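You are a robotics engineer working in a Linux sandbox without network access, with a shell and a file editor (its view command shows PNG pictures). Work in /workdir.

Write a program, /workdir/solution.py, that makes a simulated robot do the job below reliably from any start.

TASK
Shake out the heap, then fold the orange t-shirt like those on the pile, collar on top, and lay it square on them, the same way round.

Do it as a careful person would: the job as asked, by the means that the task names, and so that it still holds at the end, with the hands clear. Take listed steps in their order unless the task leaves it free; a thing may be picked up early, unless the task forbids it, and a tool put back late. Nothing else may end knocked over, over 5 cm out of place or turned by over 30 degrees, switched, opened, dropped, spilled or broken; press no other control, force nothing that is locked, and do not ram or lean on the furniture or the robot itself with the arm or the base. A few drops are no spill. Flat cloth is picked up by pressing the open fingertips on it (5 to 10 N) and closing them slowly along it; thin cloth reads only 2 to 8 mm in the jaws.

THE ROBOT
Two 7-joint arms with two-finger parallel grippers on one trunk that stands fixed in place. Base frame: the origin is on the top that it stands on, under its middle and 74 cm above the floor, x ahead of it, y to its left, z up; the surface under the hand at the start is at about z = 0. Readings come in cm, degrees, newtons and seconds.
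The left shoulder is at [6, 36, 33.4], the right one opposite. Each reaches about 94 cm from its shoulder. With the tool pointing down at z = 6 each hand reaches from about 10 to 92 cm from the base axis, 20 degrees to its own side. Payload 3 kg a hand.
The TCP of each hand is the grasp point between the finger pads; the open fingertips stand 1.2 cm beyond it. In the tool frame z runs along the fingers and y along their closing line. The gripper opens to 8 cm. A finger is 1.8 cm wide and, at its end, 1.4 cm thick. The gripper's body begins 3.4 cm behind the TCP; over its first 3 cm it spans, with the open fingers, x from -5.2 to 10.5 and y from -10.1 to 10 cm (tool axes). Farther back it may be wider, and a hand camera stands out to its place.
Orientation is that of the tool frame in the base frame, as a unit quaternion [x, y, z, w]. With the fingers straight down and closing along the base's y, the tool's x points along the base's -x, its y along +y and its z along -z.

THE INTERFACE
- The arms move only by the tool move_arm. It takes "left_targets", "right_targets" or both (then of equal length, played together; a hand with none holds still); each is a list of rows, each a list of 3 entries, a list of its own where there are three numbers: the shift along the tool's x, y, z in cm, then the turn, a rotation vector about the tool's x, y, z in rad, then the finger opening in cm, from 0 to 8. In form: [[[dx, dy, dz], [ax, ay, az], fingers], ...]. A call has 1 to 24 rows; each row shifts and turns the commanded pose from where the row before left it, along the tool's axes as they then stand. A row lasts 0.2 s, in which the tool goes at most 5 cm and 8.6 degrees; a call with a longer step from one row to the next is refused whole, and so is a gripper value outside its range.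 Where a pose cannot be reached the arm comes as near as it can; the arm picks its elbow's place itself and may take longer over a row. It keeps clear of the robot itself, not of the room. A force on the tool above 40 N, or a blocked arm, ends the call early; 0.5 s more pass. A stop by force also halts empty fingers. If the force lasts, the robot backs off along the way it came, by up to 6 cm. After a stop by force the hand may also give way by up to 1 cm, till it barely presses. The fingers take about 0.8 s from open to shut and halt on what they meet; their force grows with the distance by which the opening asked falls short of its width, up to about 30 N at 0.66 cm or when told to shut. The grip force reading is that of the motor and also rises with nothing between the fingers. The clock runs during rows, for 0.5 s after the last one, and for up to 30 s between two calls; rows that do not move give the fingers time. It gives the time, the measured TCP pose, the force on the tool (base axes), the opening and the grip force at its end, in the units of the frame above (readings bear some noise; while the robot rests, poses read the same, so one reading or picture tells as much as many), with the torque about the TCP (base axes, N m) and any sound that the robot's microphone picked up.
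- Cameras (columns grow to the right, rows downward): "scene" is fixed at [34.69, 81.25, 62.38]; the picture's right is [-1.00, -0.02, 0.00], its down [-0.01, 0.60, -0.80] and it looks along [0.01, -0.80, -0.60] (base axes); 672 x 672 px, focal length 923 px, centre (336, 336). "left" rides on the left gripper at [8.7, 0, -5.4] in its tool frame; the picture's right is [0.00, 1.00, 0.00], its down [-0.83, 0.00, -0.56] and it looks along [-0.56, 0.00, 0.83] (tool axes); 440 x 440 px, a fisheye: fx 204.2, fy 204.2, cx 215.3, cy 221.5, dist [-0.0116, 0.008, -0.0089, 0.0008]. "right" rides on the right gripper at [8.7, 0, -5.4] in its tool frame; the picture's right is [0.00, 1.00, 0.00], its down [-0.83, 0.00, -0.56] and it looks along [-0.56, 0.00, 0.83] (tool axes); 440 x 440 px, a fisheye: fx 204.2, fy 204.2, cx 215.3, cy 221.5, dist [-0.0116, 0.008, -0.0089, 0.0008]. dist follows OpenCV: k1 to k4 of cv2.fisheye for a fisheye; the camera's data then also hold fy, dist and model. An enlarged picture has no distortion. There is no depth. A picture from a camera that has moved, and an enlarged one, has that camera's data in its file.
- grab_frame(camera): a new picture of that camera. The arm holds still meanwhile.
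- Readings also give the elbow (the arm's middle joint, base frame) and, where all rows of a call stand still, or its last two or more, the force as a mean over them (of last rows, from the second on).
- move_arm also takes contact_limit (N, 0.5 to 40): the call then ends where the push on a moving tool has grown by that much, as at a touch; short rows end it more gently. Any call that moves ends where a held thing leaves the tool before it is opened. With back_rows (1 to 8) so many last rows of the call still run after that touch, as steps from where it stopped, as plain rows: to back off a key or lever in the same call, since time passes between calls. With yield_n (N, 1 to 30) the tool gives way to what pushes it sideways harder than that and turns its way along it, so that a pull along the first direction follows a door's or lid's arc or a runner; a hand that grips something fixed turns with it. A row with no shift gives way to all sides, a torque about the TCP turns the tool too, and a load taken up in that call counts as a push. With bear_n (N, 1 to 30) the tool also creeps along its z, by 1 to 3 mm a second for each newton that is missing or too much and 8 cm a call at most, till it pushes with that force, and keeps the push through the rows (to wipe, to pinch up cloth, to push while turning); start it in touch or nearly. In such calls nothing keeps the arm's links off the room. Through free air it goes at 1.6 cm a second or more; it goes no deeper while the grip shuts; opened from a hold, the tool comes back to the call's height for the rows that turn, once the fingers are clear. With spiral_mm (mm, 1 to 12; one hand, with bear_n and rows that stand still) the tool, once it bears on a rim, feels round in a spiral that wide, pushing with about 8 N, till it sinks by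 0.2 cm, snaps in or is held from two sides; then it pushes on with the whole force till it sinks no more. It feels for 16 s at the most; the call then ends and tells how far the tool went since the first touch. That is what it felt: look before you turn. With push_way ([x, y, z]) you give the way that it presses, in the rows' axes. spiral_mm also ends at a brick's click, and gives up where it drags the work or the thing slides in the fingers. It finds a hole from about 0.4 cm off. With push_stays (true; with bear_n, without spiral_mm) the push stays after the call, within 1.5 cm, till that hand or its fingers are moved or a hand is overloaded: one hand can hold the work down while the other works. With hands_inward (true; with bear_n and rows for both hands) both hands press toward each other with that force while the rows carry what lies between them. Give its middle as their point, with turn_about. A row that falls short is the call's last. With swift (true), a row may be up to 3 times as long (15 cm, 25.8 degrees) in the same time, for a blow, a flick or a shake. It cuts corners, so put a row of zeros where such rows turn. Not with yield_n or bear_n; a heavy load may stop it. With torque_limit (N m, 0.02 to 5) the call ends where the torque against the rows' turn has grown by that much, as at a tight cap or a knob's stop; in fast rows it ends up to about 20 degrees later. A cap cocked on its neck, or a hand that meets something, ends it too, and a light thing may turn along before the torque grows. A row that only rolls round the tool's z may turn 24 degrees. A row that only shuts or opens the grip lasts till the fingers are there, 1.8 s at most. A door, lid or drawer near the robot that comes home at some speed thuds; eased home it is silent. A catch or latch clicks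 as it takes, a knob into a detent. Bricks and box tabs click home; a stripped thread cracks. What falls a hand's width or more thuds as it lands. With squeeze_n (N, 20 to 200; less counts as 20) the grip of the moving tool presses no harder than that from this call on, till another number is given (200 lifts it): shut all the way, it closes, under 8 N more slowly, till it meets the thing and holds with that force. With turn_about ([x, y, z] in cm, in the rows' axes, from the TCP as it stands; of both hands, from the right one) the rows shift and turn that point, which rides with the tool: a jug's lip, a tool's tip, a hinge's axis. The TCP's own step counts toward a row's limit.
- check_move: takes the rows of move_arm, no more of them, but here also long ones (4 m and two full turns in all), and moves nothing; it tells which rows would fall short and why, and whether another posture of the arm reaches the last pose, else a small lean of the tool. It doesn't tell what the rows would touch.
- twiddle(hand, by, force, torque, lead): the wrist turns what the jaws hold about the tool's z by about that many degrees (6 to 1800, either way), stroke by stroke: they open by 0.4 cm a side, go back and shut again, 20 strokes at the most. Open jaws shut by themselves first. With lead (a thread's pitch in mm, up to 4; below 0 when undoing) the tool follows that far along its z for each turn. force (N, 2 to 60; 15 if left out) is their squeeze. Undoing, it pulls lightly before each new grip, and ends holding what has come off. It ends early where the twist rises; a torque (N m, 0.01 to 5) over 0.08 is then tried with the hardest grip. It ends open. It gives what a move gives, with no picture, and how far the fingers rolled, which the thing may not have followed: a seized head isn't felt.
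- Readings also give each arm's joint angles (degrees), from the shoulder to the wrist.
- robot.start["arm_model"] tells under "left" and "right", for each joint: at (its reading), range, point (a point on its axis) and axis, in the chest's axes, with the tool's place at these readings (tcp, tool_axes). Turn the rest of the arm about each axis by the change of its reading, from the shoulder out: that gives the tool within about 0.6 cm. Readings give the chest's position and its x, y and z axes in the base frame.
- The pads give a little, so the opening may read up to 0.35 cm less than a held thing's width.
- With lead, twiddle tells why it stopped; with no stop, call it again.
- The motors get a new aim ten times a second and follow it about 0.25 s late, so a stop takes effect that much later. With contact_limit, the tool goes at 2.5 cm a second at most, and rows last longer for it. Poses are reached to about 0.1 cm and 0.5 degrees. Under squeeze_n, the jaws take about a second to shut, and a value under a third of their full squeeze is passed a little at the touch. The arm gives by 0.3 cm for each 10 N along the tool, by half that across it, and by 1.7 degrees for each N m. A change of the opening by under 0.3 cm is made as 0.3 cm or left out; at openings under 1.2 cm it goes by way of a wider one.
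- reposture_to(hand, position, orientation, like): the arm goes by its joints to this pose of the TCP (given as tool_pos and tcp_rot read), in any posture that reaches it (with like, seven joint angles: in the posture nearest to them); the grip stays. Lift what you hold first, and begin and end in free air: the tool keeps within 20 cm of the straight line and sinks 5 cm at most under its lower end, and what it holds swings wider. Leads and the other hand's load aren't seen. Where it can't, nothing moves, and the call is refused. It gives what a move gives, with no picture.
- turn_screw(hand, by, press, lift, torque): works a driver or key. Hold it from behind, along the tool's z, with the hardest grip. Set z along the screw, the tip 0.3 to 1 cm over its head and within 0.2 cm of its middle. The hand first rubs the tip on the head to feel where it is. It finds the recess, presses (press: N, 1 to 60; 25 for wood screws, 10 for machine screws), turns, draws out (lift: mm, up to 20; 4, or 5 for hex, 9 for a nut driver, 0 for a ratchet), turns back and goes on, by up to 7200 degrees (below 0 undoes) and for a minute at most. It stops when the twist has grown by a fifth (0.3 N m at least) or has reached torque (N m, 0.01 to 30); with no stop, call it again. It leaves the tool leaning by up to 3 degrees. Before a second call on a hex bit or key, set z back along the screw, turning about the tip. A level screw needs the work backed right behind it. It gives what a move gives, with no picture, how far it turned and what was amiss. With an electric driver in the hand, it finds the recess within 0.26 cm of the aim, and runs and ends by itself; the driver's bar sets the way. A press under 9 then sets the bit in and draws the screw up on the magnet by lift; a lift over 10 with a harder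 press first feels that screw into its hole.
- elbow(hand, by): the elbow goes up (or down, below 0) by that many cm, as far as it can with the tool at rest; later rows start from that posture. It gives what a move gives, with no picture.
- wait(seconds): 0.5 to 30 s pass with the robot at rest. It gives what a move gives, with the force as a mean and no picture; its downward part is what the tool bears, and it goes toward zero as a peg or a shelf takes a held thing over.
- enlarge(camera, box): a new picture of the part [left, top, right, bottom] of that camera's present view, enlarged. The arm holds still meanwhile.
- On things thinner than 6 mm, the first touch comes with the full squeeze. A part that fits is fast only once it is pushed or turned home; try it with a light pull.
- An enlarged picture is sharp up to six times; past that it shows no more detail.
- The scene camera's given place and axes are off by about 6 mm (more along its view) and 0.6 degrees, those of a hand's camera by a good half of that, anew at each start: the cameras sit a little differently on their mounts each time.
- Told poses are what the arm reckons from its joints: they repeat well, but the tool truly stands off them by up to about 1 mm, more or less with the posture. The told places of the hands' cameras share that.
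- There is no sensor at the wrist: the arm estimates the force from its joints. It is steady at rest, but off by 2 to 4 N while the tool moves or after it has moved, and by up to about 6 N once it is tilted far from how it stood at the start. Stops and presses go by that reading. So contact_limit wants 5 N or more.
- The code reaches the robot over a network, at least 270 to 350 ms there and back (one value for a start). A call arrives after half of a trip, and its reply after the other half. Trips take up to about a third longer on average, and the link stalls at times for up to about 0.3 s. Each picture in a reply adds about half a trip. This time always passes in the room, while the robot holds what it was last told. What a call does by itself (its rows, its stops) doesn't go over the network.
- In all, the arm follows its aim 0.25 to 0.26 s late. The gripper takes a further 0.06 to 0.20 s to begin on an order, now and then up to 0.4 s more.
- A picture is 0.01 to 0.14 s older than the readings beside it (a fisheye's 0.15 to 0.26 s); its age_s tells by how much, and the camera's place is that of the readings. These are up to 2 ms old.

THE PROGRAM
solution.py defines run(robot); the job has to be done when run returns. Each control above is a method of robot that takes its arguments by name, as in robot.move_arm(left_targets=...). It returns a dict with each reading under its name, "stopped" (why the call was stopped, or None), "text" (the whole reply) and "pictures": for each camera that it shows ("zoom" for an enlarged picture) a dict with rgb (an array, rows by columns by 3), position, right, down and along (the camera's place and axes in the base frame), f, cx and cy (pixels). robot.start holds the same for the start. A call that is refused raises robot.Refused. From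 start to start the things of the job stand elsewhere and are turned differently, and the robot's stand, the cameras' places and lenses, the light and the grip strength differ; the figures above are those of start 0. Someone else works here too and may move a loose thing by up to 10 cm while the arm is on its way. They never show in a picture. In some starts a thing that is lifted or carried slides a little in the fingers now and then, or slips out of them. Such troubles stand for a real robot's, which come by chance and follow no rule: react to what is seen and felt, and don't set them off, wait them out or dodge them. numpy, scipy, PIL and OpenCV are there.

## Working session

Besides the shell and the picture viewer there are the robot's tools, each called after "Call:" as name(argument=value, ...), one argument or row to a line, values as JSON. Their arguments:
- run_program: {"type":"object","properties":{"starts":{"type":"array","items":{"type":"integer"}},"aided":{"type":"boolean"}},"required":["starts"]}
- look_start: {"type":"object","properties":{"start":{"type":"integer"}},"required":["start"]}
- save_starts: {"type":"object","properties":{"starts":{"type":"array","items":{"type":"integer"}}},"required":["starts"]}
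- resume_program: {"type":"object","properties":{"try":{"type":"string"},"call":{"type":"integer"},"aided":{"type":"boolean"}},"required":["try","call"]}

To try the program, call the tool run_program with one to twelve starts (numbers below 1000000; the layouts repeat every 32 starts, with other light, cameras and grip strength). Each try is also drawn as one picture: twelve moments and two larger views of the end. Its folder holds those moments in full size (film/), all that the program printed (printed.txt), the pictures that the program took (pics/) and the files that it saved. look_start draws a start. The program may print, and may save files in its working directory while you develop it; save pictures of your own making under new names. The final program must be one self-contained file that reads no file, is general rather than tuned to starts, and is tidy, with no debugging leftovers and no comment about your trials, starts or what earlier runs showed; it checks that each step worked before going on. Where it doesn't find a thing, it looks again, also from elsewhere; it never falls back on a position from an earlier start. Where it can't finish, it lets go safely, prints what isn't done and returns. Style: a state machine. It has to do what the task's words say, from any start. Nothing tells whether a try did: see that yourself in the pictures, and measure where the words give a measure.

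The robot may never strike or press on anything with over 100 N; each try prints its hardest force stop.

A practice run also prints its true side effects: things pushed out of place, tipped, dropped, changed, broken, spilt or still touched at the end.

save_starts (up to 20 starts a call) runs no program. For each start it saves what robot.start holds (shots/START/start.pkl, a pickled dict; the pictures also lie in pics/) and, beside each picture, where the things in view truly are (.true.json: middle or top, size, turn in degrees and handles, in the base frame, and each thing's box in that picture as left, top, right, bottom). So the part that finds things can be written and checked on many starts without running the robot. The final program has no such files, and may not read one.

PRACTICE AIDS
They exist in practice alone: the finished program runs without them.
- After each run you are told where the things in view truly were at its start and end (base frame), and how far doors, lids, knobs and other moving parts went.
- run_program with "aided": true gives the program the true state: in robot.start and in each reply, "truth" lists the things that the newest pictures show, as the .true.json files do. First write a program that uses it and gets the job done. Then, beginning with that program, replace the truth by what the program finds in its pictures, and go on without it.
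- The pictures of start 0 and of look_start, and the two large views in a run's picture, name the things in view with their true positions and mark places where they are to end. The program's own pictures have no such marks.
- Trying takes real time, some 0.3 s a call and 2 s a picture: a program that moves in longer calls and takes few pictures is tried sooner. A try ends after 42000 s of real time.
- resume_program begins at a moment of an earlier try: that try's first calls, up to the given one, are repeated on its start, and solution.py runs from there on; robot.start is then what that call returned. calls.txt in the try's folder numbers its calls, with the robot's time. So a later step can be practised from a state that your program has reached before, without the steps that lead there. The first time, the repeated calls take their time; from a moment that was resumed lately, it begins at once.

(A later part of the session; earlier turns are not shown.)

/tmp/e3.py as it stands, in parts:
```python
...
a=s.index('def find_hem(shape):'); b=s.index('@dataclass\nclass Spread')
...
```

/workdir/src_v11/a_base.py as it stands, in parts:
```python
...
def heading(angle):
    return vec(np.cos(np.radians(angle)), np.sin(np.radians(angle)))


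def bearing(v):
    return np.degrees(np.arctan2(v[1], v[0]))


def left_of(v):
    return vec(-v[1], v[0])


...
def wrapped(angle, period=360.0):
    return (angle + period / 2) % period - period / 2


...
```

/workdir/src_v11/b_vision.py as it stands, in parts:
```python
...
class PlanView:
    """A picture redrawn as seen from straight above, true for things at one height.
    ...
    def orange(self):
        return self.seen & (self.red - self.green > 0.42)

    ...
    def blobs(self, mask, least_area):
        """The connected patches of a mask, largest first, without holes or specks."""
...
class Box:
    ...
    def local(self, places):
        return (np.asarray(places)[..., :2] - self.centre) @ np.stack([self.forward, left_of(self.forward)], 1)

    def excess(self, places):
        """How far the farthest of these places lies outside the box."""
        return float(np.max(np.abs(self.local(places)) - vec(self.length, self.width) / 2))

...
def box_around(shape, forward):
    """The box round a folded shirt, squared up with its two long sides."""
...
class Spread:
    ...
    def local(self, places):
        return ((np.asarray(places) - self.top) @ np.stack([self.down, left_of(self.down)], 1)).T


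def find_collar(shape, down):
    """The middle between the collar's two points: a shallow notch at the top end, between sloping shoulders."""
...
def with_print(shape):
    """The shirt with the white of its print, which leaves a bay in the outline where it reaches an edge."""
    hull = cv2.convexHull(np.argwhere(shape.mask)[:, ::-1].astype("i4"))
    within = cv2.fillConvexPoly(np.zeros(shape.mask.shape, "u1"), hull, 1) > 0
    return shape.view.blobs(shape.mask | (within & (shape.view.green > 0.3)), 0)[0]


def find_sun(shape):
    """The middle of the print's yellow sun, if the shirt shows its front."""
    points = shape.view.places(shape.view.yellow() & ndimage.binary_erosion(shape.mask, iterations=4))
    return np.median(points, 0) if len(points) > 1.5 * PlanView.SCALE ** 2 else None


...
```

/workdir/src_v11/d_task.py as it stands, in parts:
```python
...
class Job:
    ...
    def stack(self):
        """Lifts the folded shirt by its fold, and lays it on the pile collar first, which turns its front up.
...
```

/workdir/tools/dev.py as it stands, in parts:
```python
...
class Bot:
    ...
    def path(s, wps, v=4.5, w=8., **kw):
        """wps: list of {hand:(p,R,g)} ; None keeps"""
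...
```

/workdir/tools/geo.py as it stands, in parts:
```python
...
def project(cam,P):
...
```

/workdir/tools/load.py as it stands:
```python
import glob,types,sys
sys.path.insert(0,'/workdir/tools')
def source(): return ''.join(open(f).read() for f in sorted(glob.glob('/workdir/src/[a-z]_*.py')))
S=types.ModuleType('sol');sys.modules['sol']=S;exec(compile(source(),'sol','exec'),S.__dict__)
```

Call:
run_program(
  starts=[556,557,558,559,560,561,562,563,564,565,566,567],
  aided=false,
)

```text
start 556: the program ran to its end; ended at 316 s after 134 calls; force stops 0; side effects: none; picture: runs/032_start556/film.png
truly, at the start (base frame, cm): orange t-shirt middle [48.2, 23.1, 3.2], its own corners (two of the hem, then the upper outer ends) [[39.7, 25.1, 0.2], [47.2, 23.8, 0.1], [48.4, 12.1, 0.1], [45.9, 32.1, 0.1]], the middle of its top edge [55.2, 16.9, 0.2], 21% lying open
truly, at the end (base frame, cm): orange t-shirt middle [46.5, -46.9, 5.9], its own corners (two of the hem, then the upper outer ends) [[54.4, -42.8, 5.2], [57.3, -49.0, 4.6], [48.8, -51.1, 5.1], [47.2, -42.1, 7.4]], the middle of its top edge [56.6, -44.9, 4.3], 24% lying open; folded teal t-shirt middle [46.9, -46.6, 3.1], turned -83.0 degrees; folded white t-shirt middle [47.0, -45.8, 1.0], turned -86.0 degrees; flowerpot middle [53.0, -64.5, 4.5], turned 180.0 degrees; yellow peg middle [40.5, -60.5, 0.8], turned -10.0 degrees; pink peg middle [41.0, -67.5, 0.8], turned 10.0 degrees
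The shirt lies folded on the pile.

start 557: the program ran to its end; ended at 287 s after 123 calls; force stops 0; side effects: none; picture: runs/032_start557/film.png
truly, at the start (base frame, cm): orange t-shirt middle [36.2, 32.4, 3.2], its own corners (two of the hem, then the upper outer ends) [[29.0, 27.4, 0.2], [35.0, 32.1, 0.1], [44.4, 25.1, 0.1], [27.9, 36.7, 0.1]], the middle of its top edge [45.4, 33.3, 0.2], 21% lying open
truly, at the end (base frame, cm): orange t-shirt middle [37.2, -35.0, 5.7], its own corners (two of the hem, then the upper outer ends) [[45.6, -31.4, 5.4], [45.5, -39.1, 5.4], [40.4, -39.2, 5.9], [38.1, -29.8, 5.7]], the middle of its top edge [48.4, -31.7, 4.3], 26% lying open; folded teal t-shirt middle [38.0, -35.0, 3.1], turned -82.0 degrees; folded white t-shirt middle [38.0, -34.1, 1.0], turned -84.0 degrees; flowerpot middle [43.0, -64.5, 4.5], turned 180.0 degrees
The shirt lies folded on the pile.

start 558: the program ran to its end; ended at 280 s after 123 calls; force stops 0; side effects: none; picture: runs/032_start558/film.png
truly, at the start (base frame, cm): orange t-shirt middle [52.2, 40.0, 3.2], its own corners (two of the hem, then the upper outer ends) [[43.6, 38.2, 0.2], [51.0, 40.3, 0.1], [57.0, 30.1, 0.1], [46.2, 47.2, 0.1]], the middle of its top edge [61.1, 37.3, 0.2], 21% lying open; folded teal t-shirt middle [41.0, -29.4, 3.1], turned -122.0 degrees; folded white t-shirt middle [40.9, -28.6, 1.0], turned -124.0 degrees
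truly, at the end (base frame, cm): orange t-shirt middle [39.3, -29.0, 5.6], its own corners (two of the hem, then the upper outer ends) [[49.4, -31.6, 4.6], [43.7, -36.0, 4.9], [38.7, -33.3, 5.2], [44.3, -26.9, 5.1]], the middle of its top edge [48.7, -34.7, 4.3], 26% lying open; folded teal t-shirt middle [41.0, -29.4, 3.1], turned -122.0 degrees; folded white t-shirt middle [40.9, -28.6, 1.0], turned -124.0 degrees; yellow peg middle [40.5, -50.5, 0.8], turned -10.0 degrees; flowerpot middle [53.0, -54.5, 4.5], turned -180.0 degrees
The shirt lies folded on the pile.

start 559: the program ran to its end; ended at 267 s after 124 calls; force stops 0; side effects: none; picture: runs/032_start559/film.png
truly, at the start (base frame, cm): orange t-shirt middle [52.2, 29.9, 3.2], its own corners (two of the hem, then the upper outer ends) [[44.0, 27.0, 0.2], [51.0, 30.0, 0.1], [58.2, 20.7, 0.1], [45.4, 36.3, 0.1]], the middle of its top edge [61.4, 28.4, 0.2], 21% lying open
truly, at the end (base frame, cm): orange t-shirt middle [36.7, -41.0, 5.8], its own corners (two of the hem, then the upper outer ends) [[44.1, -34.0, 4.4], [44.9, -41.0, 5.4], [40.8, -45.1, 6.0], [36.3, -34.8, 5.3]], the middle of its top edge [46.9, -35.2, 4.3], 25% lying open; folded teal t-shirt middle [38.7, -40.7, 3.1], turned -62.0 degrees; folded white t-shirt middle [38.3, -40.8, 1.0], turned -64.0 degrees; yellow peg middle [40.5, -60.5, 0.8], turned -10.0 degrees; flowerpot middle [53.0, -64.5, 4.5], turned 180.0 degrees
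The shirt lies folded on the pile.

start 560: the program ran to its end; ended at 336 s after 129 calls; force stops 0; side effects: none; picture: runs/032_start560/film.png
truly, at the start (base frame, cm): orange t-shirt middle [40.4, 46.8, 3.2], its own corners (two of the hem, then the upper outer ends) [[31.6, 46.8, 0.2], [39.2, 47.3, 0.1], [43.0, 36.2, 0.1], [36.0, 55.1, 0.1]], the middle of its top edge [48.5, 42.4, 0.2], 21% lying open
truly, at the end (base frame, cm): orange t-shirt middle [47.1, -26.4, 5.7], its own corners (two of the hem, then the upper outer ends) [[58.1, -26.7, 4.7], [52.2, -31.7, 4.9], [47.0, -32.1, 5.7], [52.6, -21.9, 5.2]], the middle of its top edge [57.8, -31.1, 4.3], 27% lying open; folded teal t-shirt middle [49.1, -26.2, 3.1], turned -106.0 degrees; folded white t-shirt middle [48.9, -25.8, 1.0], turned -108.0 degrees; flowerpot middle [48.0, -49.5, 4.5], turned 180.0 degrees
The shirt lies folded on the pile.

start 561: the program ran to its end; ended at 282 s after 124 calls; force stops 0; side effects: none; picture: runs/032_start561/film.png
truly, at the start (base frame, cm): orange t-shirt middle [37.1, 32.5, 3.2], its own corners (two of the hem, then the upper outer ends) [[29.8, 27.8, 0.2], [35.9, 32.3, 0.1], [45.1, 24.9, 0.1], [29.0, 37.1, 0.1]], the middle of its top edge [46.4, 33.1, 0.2], 21% lying open
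truly, at the end (base frame, cm): orange t-shirt middle [36.4, -44.4, 5.8], its own corners (two of the hem, then the upper outer ends) [[46.2, -47.2, 5.1], [42.3, -52.6, 4.6], [35.1, -49.9, 6.9], [38.7, -41.2, 6.1]], the middle of its top edge [46.3, -49.0, 4.1], 24% lying open; folded teal t-shirt middle [36.6, -43.4, 3.1], turned -119.0 degrees; folded white t-shirt middle [36.4, -42.6, 1.0], turned -122.0 degrees; flowerpot middle [43.0, -64.5, 4.5], turned 180.0 degrees; yellow peg middle [30.5, -60.5, 0.8], turned -10.0 degrees; pink peg middle [31.0, -67.5, 0.8], turned 10.0 degrees
The shirt lies folded on the pile.

start 562: the program ran to its end; ended at 385 s after 168 calls; force stops 0; side effects: none; picture: runs/032_start562/film.png
truly, at the start (base frame, cm): orange t-shirt middle [35.4, 44.5, 3.2], its own corners (two of the hem, then the upper outer ends) [[26.7, 45.1, 0.2], [34.4, 45.1, 0.1], [37.4, 33.7, 0.1], [31.6, 53.0, 0.1]], the middle of its top edge [43.3, 39.5, 0.2], 21% lying open
truly, at the end (base frame, cm): orange t-shirt middle [31.9, -31.5, 5.7], its own corners (two of the hem, then the upper outer ends) [[40.1, -24.1, 4.9], [39.4, -33.7, 5.1], [36.6, -36.4, 5.9], [35.6, -26.7, 5.9]], the middle of its top edge [43.1, -29.5, 4.3], 26% lying open; folded teal t-shirt middle [32.9, -31.0, 3.1], turned -81.0 degrees; folded white t-shirt middle [32.8, -30.1, 1.0], turned -84.0 degrees; flowerpot middle [33.0, -54.5, 4.5], turned 180.0 degrees; yellow peg middle [20.5, -50.5, 0.8], turned -10.0 degrees
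The shirt lies folded on the pile.

start 563: the program ran to its end; ended at 292 s after 125 calls; force stops 0; side effects: none; picture: runs/032_start563/film.png
truly, at the start (base frame, cm): orange t-shirt middle [42.6, 32.5, 3.2], its own corners (two of the hem, then the upper outer ends) [[34.2, 30.1, 0.2], [41.4, 32.7, 0.1], [48.1, 23.0, 0.1], [36.1, 39.2, 0.1]], the middle of its top edge [51.7, 30.5, 0.2], 21% lying open
truly, at the end (base frame, cm): orange t-shirt middle [46.2, -40.4, 5.8], its own corners (two of the hem, then the upper outer ends) [[53.6, -34.2, 4.6], [55.3, -46.3, 4.7], [50.8, -46.4, 6.0], [46.1, -35.2, 5.7]], the middle of its top edge [57.4, -38.4, 3.6], 26% lying open; folded teal t-shirt middle [45.7, -39.9, 3.1], turned -81.0 degrees; folded white t-shirt middle [45.7, -39.0, 1.0], turned -83.0 degrees; flowerpot middle [43.0, -64.5, 4.5], turned -180.0 degrees
The shirt lies folded on the pile.

start 564: the program ran to its end; ended at 286 s after 131 calls; force stops 0; side effects: none; picture: runs/032_start564/film.png
truly, at the start (base frame, cm): orange t-shirt middle [45.5, 29.5, 3.2], its own corners (two of the hem, then the upper outer ends) [[36.8, 29.0, 0.2], [44.3, 29.9, 0.1], [48.7, 18.9, 0.1], [40.7, 37.5, 0.1]], the middle of its top edge [53.9, 25.4, 0.2], 20% lying open
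truly, at the end (base frame, cm): orange t-shirt middle [35.9, -44.2, 5.8], its own corners (two of the hem, then the upper outer ends) [[43.4, -39.7, 4.7], [45.6, -48.2, 4.4], [38.9, -48.5, 6.4], [38.1, -39.1, 5.8]], the middle of its top edge [46.7, -40.5, 4.3], 27% lying open; folded teal t-shirt middle [36.0, -43.6, 3.1], turned -81.0 degrees; folded white t-shirt middle [36.0, -42.6, 1.0], turned -83.0 degrees; flowerpot middle [43.0, -64.5, 4.5], turned -180.0 degrees; yellow peg middle [30.5, -60.5, 0.8], turned -10.0 degrees; pink peg middle [31.0, -67.5, 0.8], turned 10.0 degrees
The shirt lies folded on the pile.

start 565: the program ran to its end; ended at 321 s after 143 calls; force stops 1, the hardest at 53 N; side effects: none; picture: runs/032_start565/film.png
truly, at the start (base frame, cm): orange t-shirt middle [35.5, 41.3, 3.2], its own corners (two of the hem, then the upper outer ends) [[27.2, 38.6, 0.2], [34.2, 41.4, 0.1], [41.3, 32.0, 0.1], [28.7, 47.8, 0.1]], the middle of its top edge [44.6, 39.6, 0.2], 21% lying open
truly, at the end (base frame, cm): orange t-shirt middle [32.2, -34.8, 5.8], its own corners (two of the hem, then the upper outer ends) [[41.2, -29.9, 4.6], [40.9, -36.8, 4.5], [37.8, -38.1, 6.5], [31.6, -31.6, 5.1]], the middle of its top edge [42.4, -31.6, 4.3], 24% lying open; folded teal t-shirt middle [32.8, -34.4, 3.1], turned -75.0 degrees; folded white t-shirt middle [32.7, -33.5, 1.0], turned -78.0 degrees; flowerpot middle [43.0, -59.5, 4.5], turned 180.0 degrees; yellow peg middle [30.5, -55.5, 0.8], turned -10.0 degrees
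shake_open: stopped in row 7 (right hand): the force on the tool passed its limit at 53 N (the readings are from after the stop); the commanded pose is now the measured one
The shirt lies folded on the pile.

start 566: the program ran to its end; ended at 331 s after 149 calls; force stops 0; side effects: none; picture: runs/032_start566/film.png
truly, at the start (base frame, cm): orange t-shirt middle [47.1, 34.4, 3.2], its own corners (two of the hem, then the upper outer ends) [[39.9, 29.4, 0.2], [45.9, 34.2, 0.1], [55.3, 27.1, 0.1], [38.8, 38.7, 0.1]], the middle of its top edge [56.3, 35.3, 0.2], 21% lying open
truly, at the end (base frame, cm): orange t-shirt middle [55.6, -39.4, 5.8], its own corners (two of the hem, then the upper outer ends) [[63.3, -36.4, 4.7], [65.1, -41.9, 4.7], [58.4, -44.2, 6.1], [56.5, -36.5, 5.3]], the middle of its top edge [66.2, -38.9, 4.4], 25% lying open; folded teal t-shirt middle [55.2, -39.3, 3.1], turned -83.0 degrees; folded white t-shirt middle [55.2, -38.6, 1.0], turned -85.0 degrees; flowerpot middle [53.0, -64.5, 4.5], turned -180.0 degrees
The shirt lies folded on the pile.

start 567: the program ran to its end; ended at 295 s after 120 calls; force stops 0; side effects: none; picture: runs/032_start567/film.png
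truly, at the start (base frame, cm): orange t-shirt middle [53.4, 25.0, 3.2], its own corners (two of the hem, then the upper outer ends) [[44.6, 24.4, 0.2], [52.2, 25.4, 0.1], [56.7, 14.5, 0.1], [48.5, 32.9, 0.1]], the middle of its top edge [61.8, 21.1, 0.2], 20% lying open
truly, at the end (base frame, cm): orange t-shirt middle [38.5, -38.8, 5.8], its own corners (two of the hem, then the upper outer ends) [[46.5, -37.8, 4.8], [45.6, -43.5, 5.9], [39.5, -44.2, 5.9], [41.0, -33.5, 5.1]], the middle of its top edge [50.0, -40.4, 4.3], 24% lying open; folded teal t-shirt middle [39.6, -39.3, 3.1], turned -100.0 degrees; folded white t-shirt middle [39.4, -39.4, 1.0], turned -103.0 degrees; yellow peg middle [40.5, -60.5, 0.8], turned -10.0 degrees; flowerpot middle [53.0, -64.5, 4.5], turned -180.0 degrees
The shirt lies folded on the pile.
```

```bash
cd /workdir; cp solution.py solution_v11.py; ls runs/032_start556 runs/032_start556/film; ls runs/032_start556/pics | tail -6; cat tools/final.py; cat tools/t_check.py
```

```text
runs/032_start556:
calls.txt
film
film.png
pics
printed.txt
solution.py

runs/032_start556/film:
00_0s.png
01_18s.png
02_46s.png
03_65s.png
04_82s.png
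05_102s.png
06_131s.png
07_155s.png
08_186s.png
09_227s.png
10_282s.png
11_316s.png
150_zoom.json
150_zoom.png
168_right.json
168_right.png
169_zoom.json
169_zoom.png
# final.py RUN.. : last look at the pile, redrawn from above, with the pile's true outline (white), +-2.5 (grey) and true corners
import sys,glob,pickle,numpy as np,cv2
sys.path.insert(0,'/workdir/tools')
from geo import *
opt=dict(a.split('=') for a in sys.argv[1:] if '=' in a); s=float(opt.get('s',14)); per=int(opt.get('per',4)); z=float(opt.get('z',6.0))
ims=[]
for run in [a for a in sys.argv[1:] if '=' not in a]:
  for d in sorted(glob.glob(f'/workdir/runs/{run}*'),key=lambda d:int(d.split('start')[1])):
    try: P=[p for p in pickle.load(open(d+'/pics.pkl','rb')) if p['tag'] in('check','adjust') and p['cam']=='right']
    except Exception: continue
    P=[p for p in P if p['zoom']] or P
    for p in (P if opt.get('all') else P[-1:]):
        import data
        st=int(d.split('start')[1]); T=data.thing(p,'teal') or data.pile(st%32); O=data.thing(p,'orange')
        c=np.array(T['centre'][:2]); a=np.radians(T['yaw']+90); f=np.array([np.cos(a),np.sin(a)]); l=np.array([-f[1],f[0]])
        u=16-np.arange(int(32*s))/s; v=15-np.arange(int(30*s))/s; U,V=np.meshgrid(u,v,indexing='ij')
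        X=c+U[...,None]*f+V[...,None]*l
        uu,vv=project(p,np.dstack([X,np.full_like(U,z)])); im=cv2.remap(p['rgb'],uu.astype('f4'),vv.astype('f4'),cv2.INTER_LINEAR)
        px=lambda a,b:(int((15-b)*s),int((16-a)*s))
        for g,col in((0,(255,255,255)),(2.5,(140,140,140)),(-2.5,(140,140,140))):
            cv2.rectangle(im,px(11.45+g,9.45+g),px(-11.45-g,-9.45-g),col,1)
        if O:
            for k,q in enumerate(O['own_corners']+[O['neck']]):
                r=np.array(q[:2])-c; cv2.circle(im,px(r@f,r@l),3,(0,255,255),-1); cv2.putText(im,'HHSSN'[k]+'%.1f'%q[2],px(r@f,r@l),0,.4,(0,255,255),1)
        cv2.putText(im,d.split('/')[-1]+f"@{p['call']}"+(f" top {O['top_z']}" if O else ''),(3,im.shape[0]-6),0,.5,(255,255,0),1); ims.append(im)
while len(ims)>per and len(ims)%per: ims.append(0*ims[0])
out=np.vstack([np.hstack(ims[i:i+per]) for i in range(0,len(ims),per)])
cv2.imwrite('/workdir/viz/a.png',out[...,::-1]);print(out.shape)
# t_check.py RUN.. : the final check's measures, with the present source
import sys,glob,pickle,numpy as np
sys.path.insert(0,'/workdir/tools')
from replan import job_at,S
for run in sys.argv[1:]:
  for d in sorted(glob.glob(f'/workdir/runs/{run}_start*')):
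    P=pickle.load(open(d+'/pics.pkl','rb')); calls=sorted(int(f.split('state')[1][:-4]) for f in glob.glob(d+'/state*.pkl'))
    for p in P:
        if p['tag']!='check' or not p['zoom']: continue
        job,st=job_at(d.split('/')[-1],max(c for c in calls if c<p['call'])); pile=job.room.pile
        shirt=S.with_print(job.orange_things(p['cam'],p,S.PILE_HEIGHT+1.0)[0]); laid=S.box_around(shirt,pile.forward)
        sizes=S.vec(laid.length-pile.length,laid.width-pile.width)-S.PILE_RIM; edges=np.abs(pile.local(laid.centre))+np.abs(sizes)/2
        show=max((laid.excess(q.outline) for q in shirt.view.blobs(shirt.view.teal(),10)),default=0); sun=S.find_sun(shirt); c=S.find_collar(shirt,-laid.forward)
        t=[t for t in p['truth'] or [] if t['name'].startswith('orange')]
        print(d[-7:],p['call'],'LW %.1f %.1f'%(laid.length,laid.width),'sizes',sizes,'off',pile.local(laid.centre),'edges',edges,'teal %.1f'%show,'excess %.1f'%laid.excess(shirt.outline),'turn %.1f'%S.wrapped(S.bearing(laid.forward)-S.bearing(pile.forward)),'sun',sun is not None and laid.local(sun)-[laid.length/2-S.SUN_DOWN,0],'collar',c is not None and round(laid.local(c)[1],1),'top',t and t[0]['top_z'])
```

View /workdir/runs/032_start556/film.png

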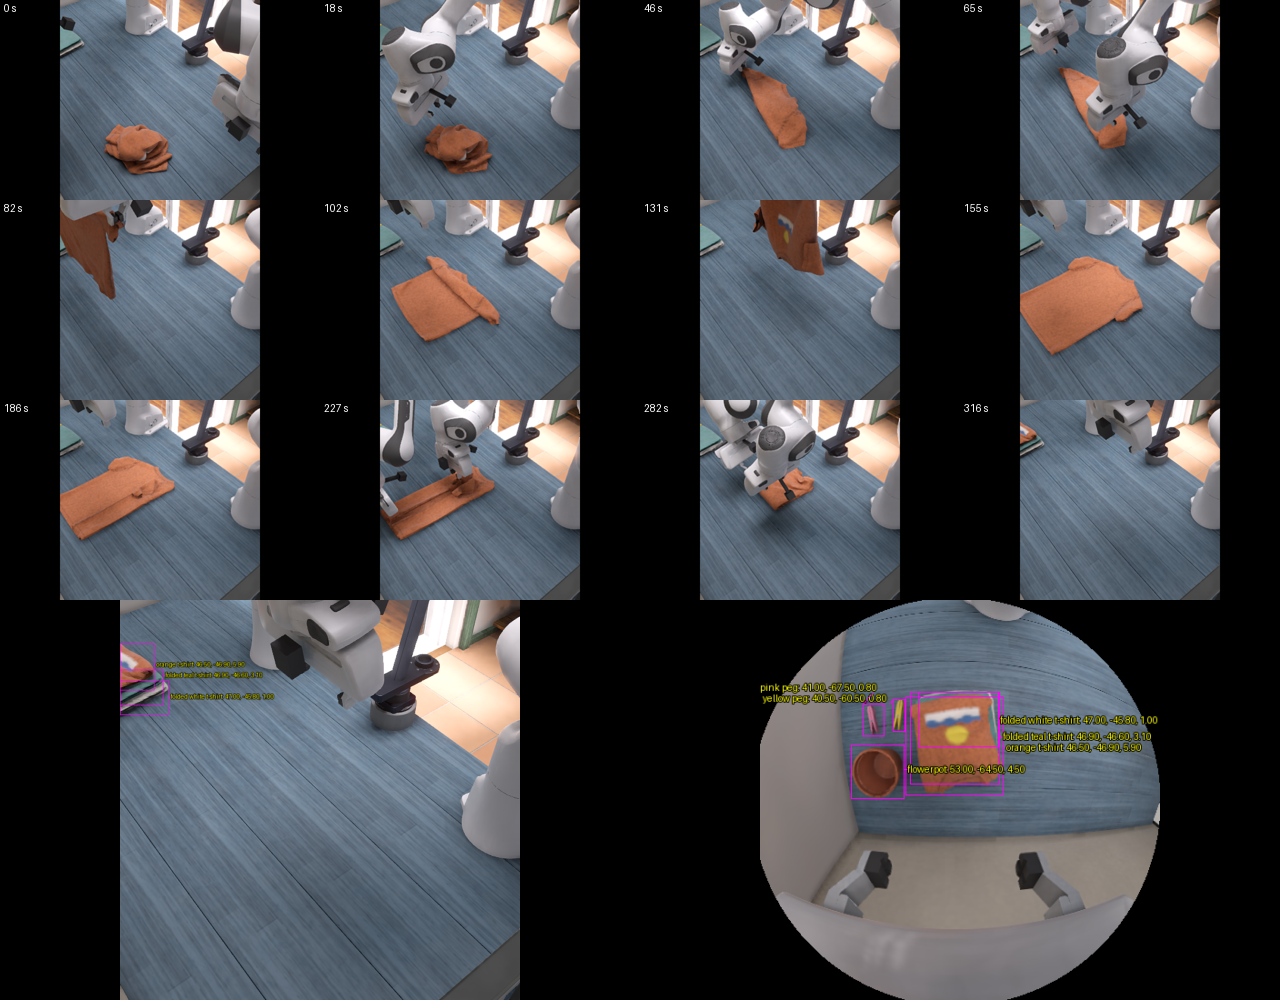

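```bash
cd /workdir && cat runs/032_start556/pics/169_zoom.json; cat tools/data.py | head -50; cat tools/geo.py | head -30; for s in $(seq 556 567); do ls runs/032_start$s/pics | grep png | tail -3 | tr '\n' ' '; echo; done
```

```text
{"position": [43.16, -47.07, 44.91], "right": [-0.0054, 1.0, -0.0015], "down": [0.9115, 0.0055, 0.4114], "along": [0.4114, 0.0008, -0.9115], "f": 536.8, "cx": 224.5, "cy": 428.2, "age_s": 0.235}import pickle,glob,re
def survey():
    out={}
    for f in glob.glob('/workdir/runs/008_*/pics.pkl')+glob.glob('/workdir/runs/01[12]_*/pics.pkl'):
        out[int(re.search(r'start(\d+)',f).group(1))]=pickle.load(open(f,'rb'))
    return dict(sorted(out.items()))
def start(s): return pickle.load(open(f'/workdir/shots/{s}/start.pkl','rb'))
def thing(p,key):
    for t in p.get('truth') or []:
        if key in t['name']: return t
def pile(s):
    for p in survey()[s]:
        t=thing(p,'teal')
        if t: return t
import numpy as np, cv2
def project(cam,P):
    P=np.asarray(P,float)-np.asarray(cam['position'])
    x=P@np.asarray(cam['right']);y=P@np.asarray(cam['down']);z=P@np.asarray(cam['along'])
    if cam.get('model')=='fisheye':
        r=np.hypot(x,y)+1e-9;th=np.arctan2(r,z);k=cam['dist'];t2=th*th
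        d=th*(1+t2*(k[0]+t2*(k[1]+t2*(k[2]+t2*k[3]))))
        u=cam['cx']+cam['f']*d*x/r;v=cam['cy']+cam['fy']*d*y/r
        bad=th>1.12
    else:
        u=cam['cx']+cam['f']*x/z;v=cam['cy']+cam['f']*y/z;bad=z<=0
    return np.where(bad,-1000,u),np.where(bad,-1000,v)
def top(cam,z=0,x0=-10,x1=90,y0=-80,y1=80,s=5):
    xs=x1-np.arange(int((x1-x0)*s))/s; ys=y1-np.arange(int((y1-y0)*s))/s
    X,Y=np.meshgrid(xs,ys,indexing='ij')
    u,v=project(cam,np.stack([X,Y,np.full_like(X,z)],-1))
    return cv2.remap(cam['rgb'],u.astype('f4'),v.astype('f4'),cv2.INTER_LINEAR)
def grid(im,x0=-10,x1=90,y0=-80,y1=80,s=5,step=10):
    im=im.copy()
    for x in range(int(np.ceil(x0/step))*step,int(x1)+1,step):
        r=int((x1-x)*s);cv2.line(im,(0,r),(12,r),(255,255,0),1);cv2.putText(im,str(x),(14,r+4),0,0.4,(255,255,0),1)
        for y in range(int(np.ceil(y0/step))*step,int(y1)+1,step):
            cv2.drawMarker(im,(int((y1-y)*s),r),(255,255,0),cv2.MARKER_CROSS,5)
    for y in range(int(np.ceil(y0/step))*step,int(y1)+1,step):
        c=int((y1-y)*s);cv2.putText(im,str(y),(c-8,12),0,0.4,(255,255,0),1)
    return im
150_zoom.png 168_right.png 169_zoom.png 
136_zoom.png 154_right.png 155_zoom.png 
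137_zoom.png 155_right.png 156_zoom.png 
129_zoom.png 154_right.png 155_zoom.png 
143_zoom.png 161_right.png 162_zoom.png 
134_zoom.png 154_right.png 155_zoom.png 
183_zoom.png 202_right.png 203_zoom.png 
138_zoom.png 156_right.png 157_zoom.png 
135_zoom.png 162_right.png 163_zoom.png 
152_zoom.png 175_right.png 176_zoom.png 
164_zoom.png 181_right.png 182_zoom.png 
134_zoom.png 152_right.png 153_zoom.png 
```

```bash
cd /workdir && cat > tools/piles.txt <<'EOF'
12 46.9 -46.6 -83
13 38.0 -35.0 -82
14 41.0 -29.4 -122
15 38.7 -40.7 -62
16 49.1 -26.2 -106
17 36.6 -43.4 -119
18 32.9 -31.0 -81
19 45.7 -39.9 -81
20 36.0 -43.6 -81
21 32.8 -34.4 -75
22 55.2 -39.3 -83
23 39.6 -39.3 -100
EOF
cat > tools/fin2.py <<'EOF'
# fin2.py RUN [starts] s= per= : last picture of final-build tries, from above, against the pile's true outline; edge measures
import sys,glob,json,numpy as np,cv2
sys.path.insert(0,'/workdir/tools')
from geo import project
from load import S
np.set_printoptions(precision=1,suppress=True,linewidth=200,sign=' ',floatmode='fixed')
opt=dict(a.split('=') for a in sys.argv[1:] if '=' in a); s=float(opt.get('s',12)); per=int(opt.get('per',4)); z=float(opt.get('z',5.4))
args=[a for a in sys.argv[1:] if '=' not in a]
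PILES={int(l.split()[0]):[float(x) for x in l.split()[1:]] for l in open('/workdir/tools/piles.txt')}
def load(f):
    p={k:(np.array(v) if isinstance(v,list) and k!='dist' else v) for k,v in json.load(open(f[:-3]+'json')).items()}
    p['rgb']=cv2.imread(f)[...,::-1].copy(); return p
ims=[]
for d in sorted(glob.glob(f'/workdir/runs/{args[0]}_start*'),key=lambda d:int(d.split('start')[1])):
    st=int(d.split('start')[1])
    if args[1:] and str(st) not in args[1:]: continue
    p=load(sorted(glob.glob(d+'/pics/*.png'))[-1]); x,y,yaw=PILES[st%32]
    c=np.array([x,y]); f=S.heading(yaw+90); l=S.left_of(f)
    u=16-np.arange(int(32*s))/s; v=15-np.arange(int(30*s))/s; U,V=np.meshgrid(u,v,indexing='ij')
    X=c+U[...,None]*f+V[...,None]*l
    uu,vv=project(p,np.dstack([X,np.full_like(U,z)])); im=cv2.remap(p['rgb'],uu.astype('f4'),vv.astype('f4'),cv2.INTER_LINEAR)
    col=S.PlanView(load(d+'/pics/000_right.png'),0,(22,48,-10,50)).table_colour
    view=S.PlanView(p,z,(x-20,x+20,y-18,y+18),col)
    sh=min(view.blobs(view.orange(),220),key=lambda q:np.linalg.norm(q.centre-c)); sh=S.with_print(sh)
    o=(sh.outline-c)@np.stack([f,l],1); box=S.box_around(sh,f)
    ext=np.array([o[:,0].max()-11.45,-o[:,0].min()-11.45,o[:,1].max()-9.45,-o[:,1].min()-9.45])
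    sun=S.find_sun(sh); k=S.find_collar(sh,-box.forward)
    print(st,'beyond pile box (collar,fold,left,right)',ext,'LxW %.1f %.1f'%(np.ptp(o[:,0]),np.ptp(o[:,1])),'box %.1f %.1f'%(box.length,box.width),'off',(box.centre-c)@np.stack([f,l],1),'turn %.1f'%S.wrapped(S.bearing(box.forward)-S.bearing(f)),'out %.1f'%box.excess(sh.outline),'collar',k is not None and round(box.local(k)[1],1))
    px=lambda a,b:(int((15-b)*s),int((16-a)*s))
    for g,cc in((0,(255,255,255)),(2.5,(140,140,140)),(-2.5,(140,140,140))):
        cv2.rectangle(im,px(11.45+g,9.45+g),px(-11.45-g,-9.45-g),cc,1)
    cv2.putText(im,str(st),(3,16),0,.6,(255,255,0),2); ims.append(im)
while len(ims)>per and len(ims)%per: ims.append(0*ims[0])
out=np.vstack([np.hstack(ims[i:i+per]) for i in range(0,len(ims),per)])
cv2.imwrite('/workdir/viz/a.png',out[...,::-1])
EOF
ls runs/032_start556/pics | head -4; python3 tools/fin2.py 032
```

```text
000_left.json
000_left.png
000_right.json
000_right.png
556 beyond pile box (collar,fold,left,right) [-0.1 -1.9 -0.6 -0.3] LxW 20.9 17.9 box 20.4 16.3 off [ 0.9 -0.7] turn 3.4 out 1.0 collar False
557 beyond pile box (collar,fold,left,right) [ 0.3 -1.3 -0.3  0.2] LxW 22.0 18.8 box 21.7 17.5 off [ 0.9 -0.2] turn 1.2 out 0.8 collar 1.4
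558 beyond pile box (collar,fold,left,right) [-1.4  0.7 -0.5  0.4] LxW 22.2 18.8 box 21.6 17.9 off [-0.9 -0.5] turn 1.8 out 0.6 collar -0.5
559 beyond pile box (collar,fold,left,right) [-0.6  0.7  0.7 -0.7] LxW 23.0 18.9 box 22.8 17.2 off [-0.5  1.2] turn 4.8 out 0.7 collar -0.7
560 beyond pile box (collar,fold,left,right) [-0.8  1.7 -0.2  0.8] LxW 23.8 19.5 box 22.9 18.2 off [-1.1 -0.9] turn -4.1 out 0.5 collar -0.5
561 beyond pile box (collar,fold,left,right) [ 0.5 -2.4 -2.5  0.3] LxW 21.0 16.7 box 20.8 15.8 off [ 1.5 -1.3] turn -0.4 out 0.5 collar False
562 beyond pile box (collar,fold,left,right) [-0.6 -0.6  0.1 -0.4] LxW 21.8 18.6 box 21.5 17.2 off [-0.0  0.3] turn 2.8 out 0.6 collar -0.6
563 beyond pile box (collar,fold,left,right) [ 0.6 -1.7 -0.4  0.7] LxW 21.8 19.1 box 21.5 17.3 off [ 1.2 -0.7] turn -0.8 out 1.1 collar False
564 beyond pile box (collar,fold,left,right) [-0.1 -0.5 -0.3  0.6] LxW 22.3 19.2 box 21.9 17.5 off [ 0.3 -0.8] turn 1.9 out 0.9 collar False
565 beyond pile box (collar,fold,left,right) [-0.4 -1.6  0.1  0.3] LxW 20.9 19.3 box 20.7 17.4 off [ 0.7  0.3] turn -0.3 out 1.3 collar 0.1
566 beyond pile box (collar,fold,left,right) [-0.2 -1.3 -0.3 -0.8] LxW 21.5 17.8 box 21.3 17.1 off [ 0.7  0.2] turn -1.1 out 0.4 collar False
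567 beyond pile box (collar,fold,left,right) [ 0.0 -0.5 -0.3 -1.2] LxW 22.4 17.4 box 22.0 16.7 off [ 0.4  0.5] turn 1.8 out 0.3 collar False
```

View /workdir/viz/a.png

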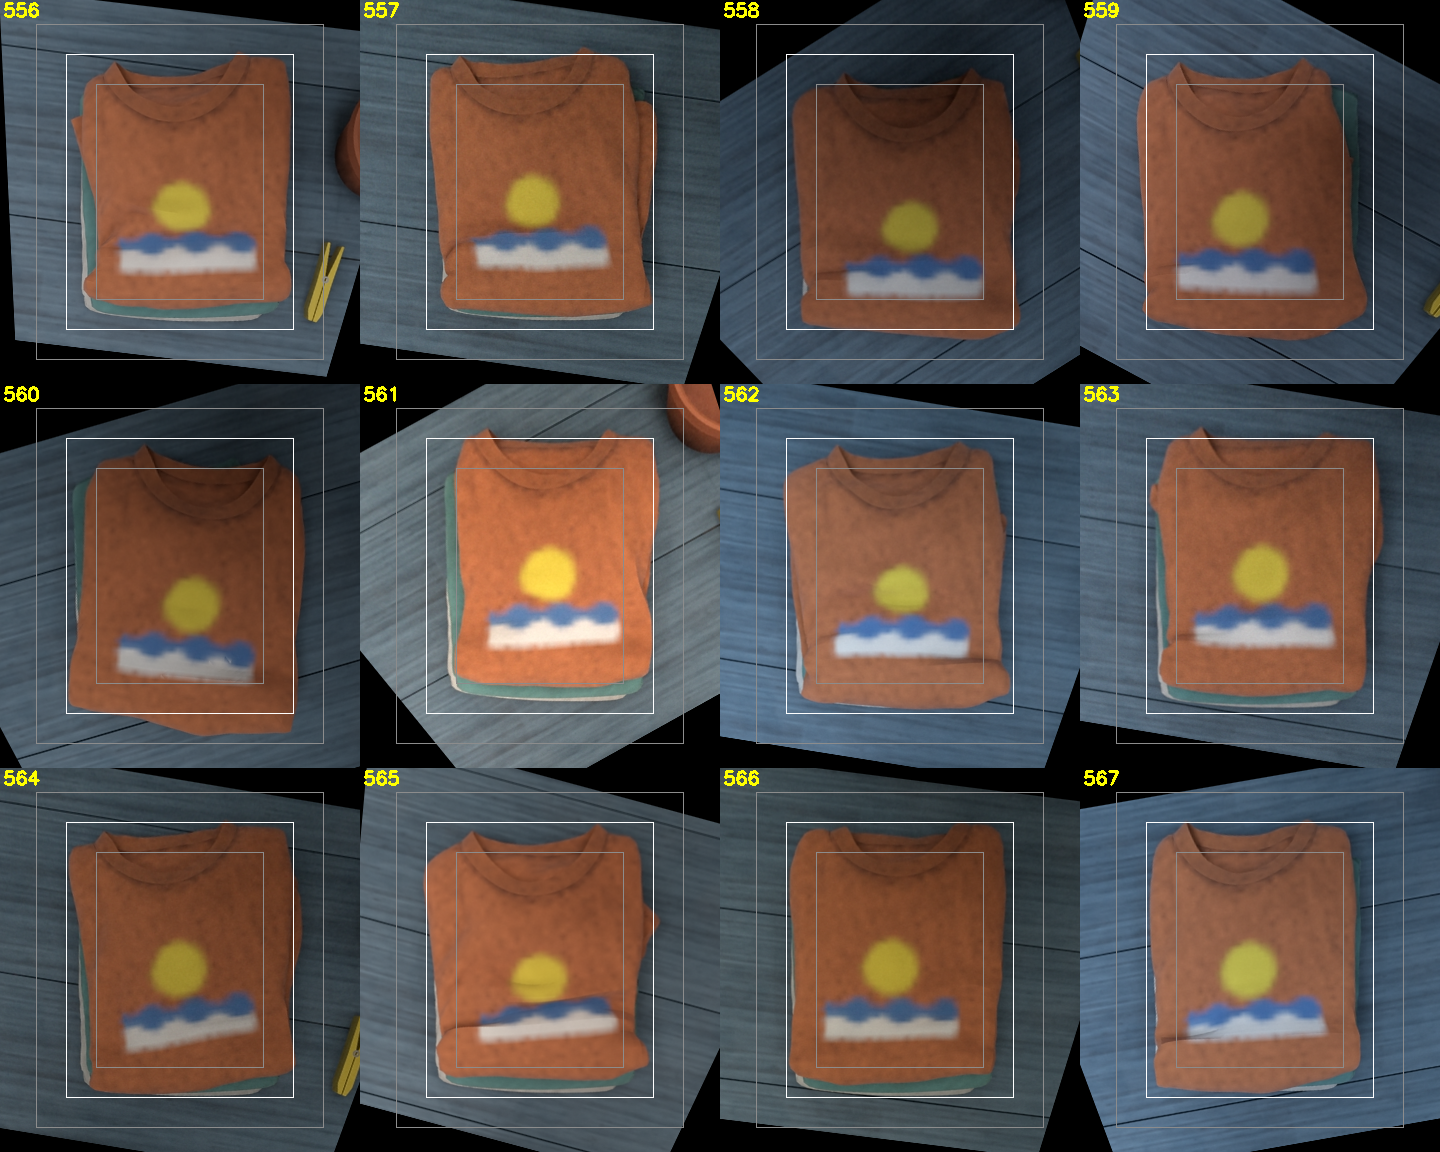

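```bash
cd /workdir && cmp solution.py runs/032_start556/solution.py && echo same
```

```text
same
```

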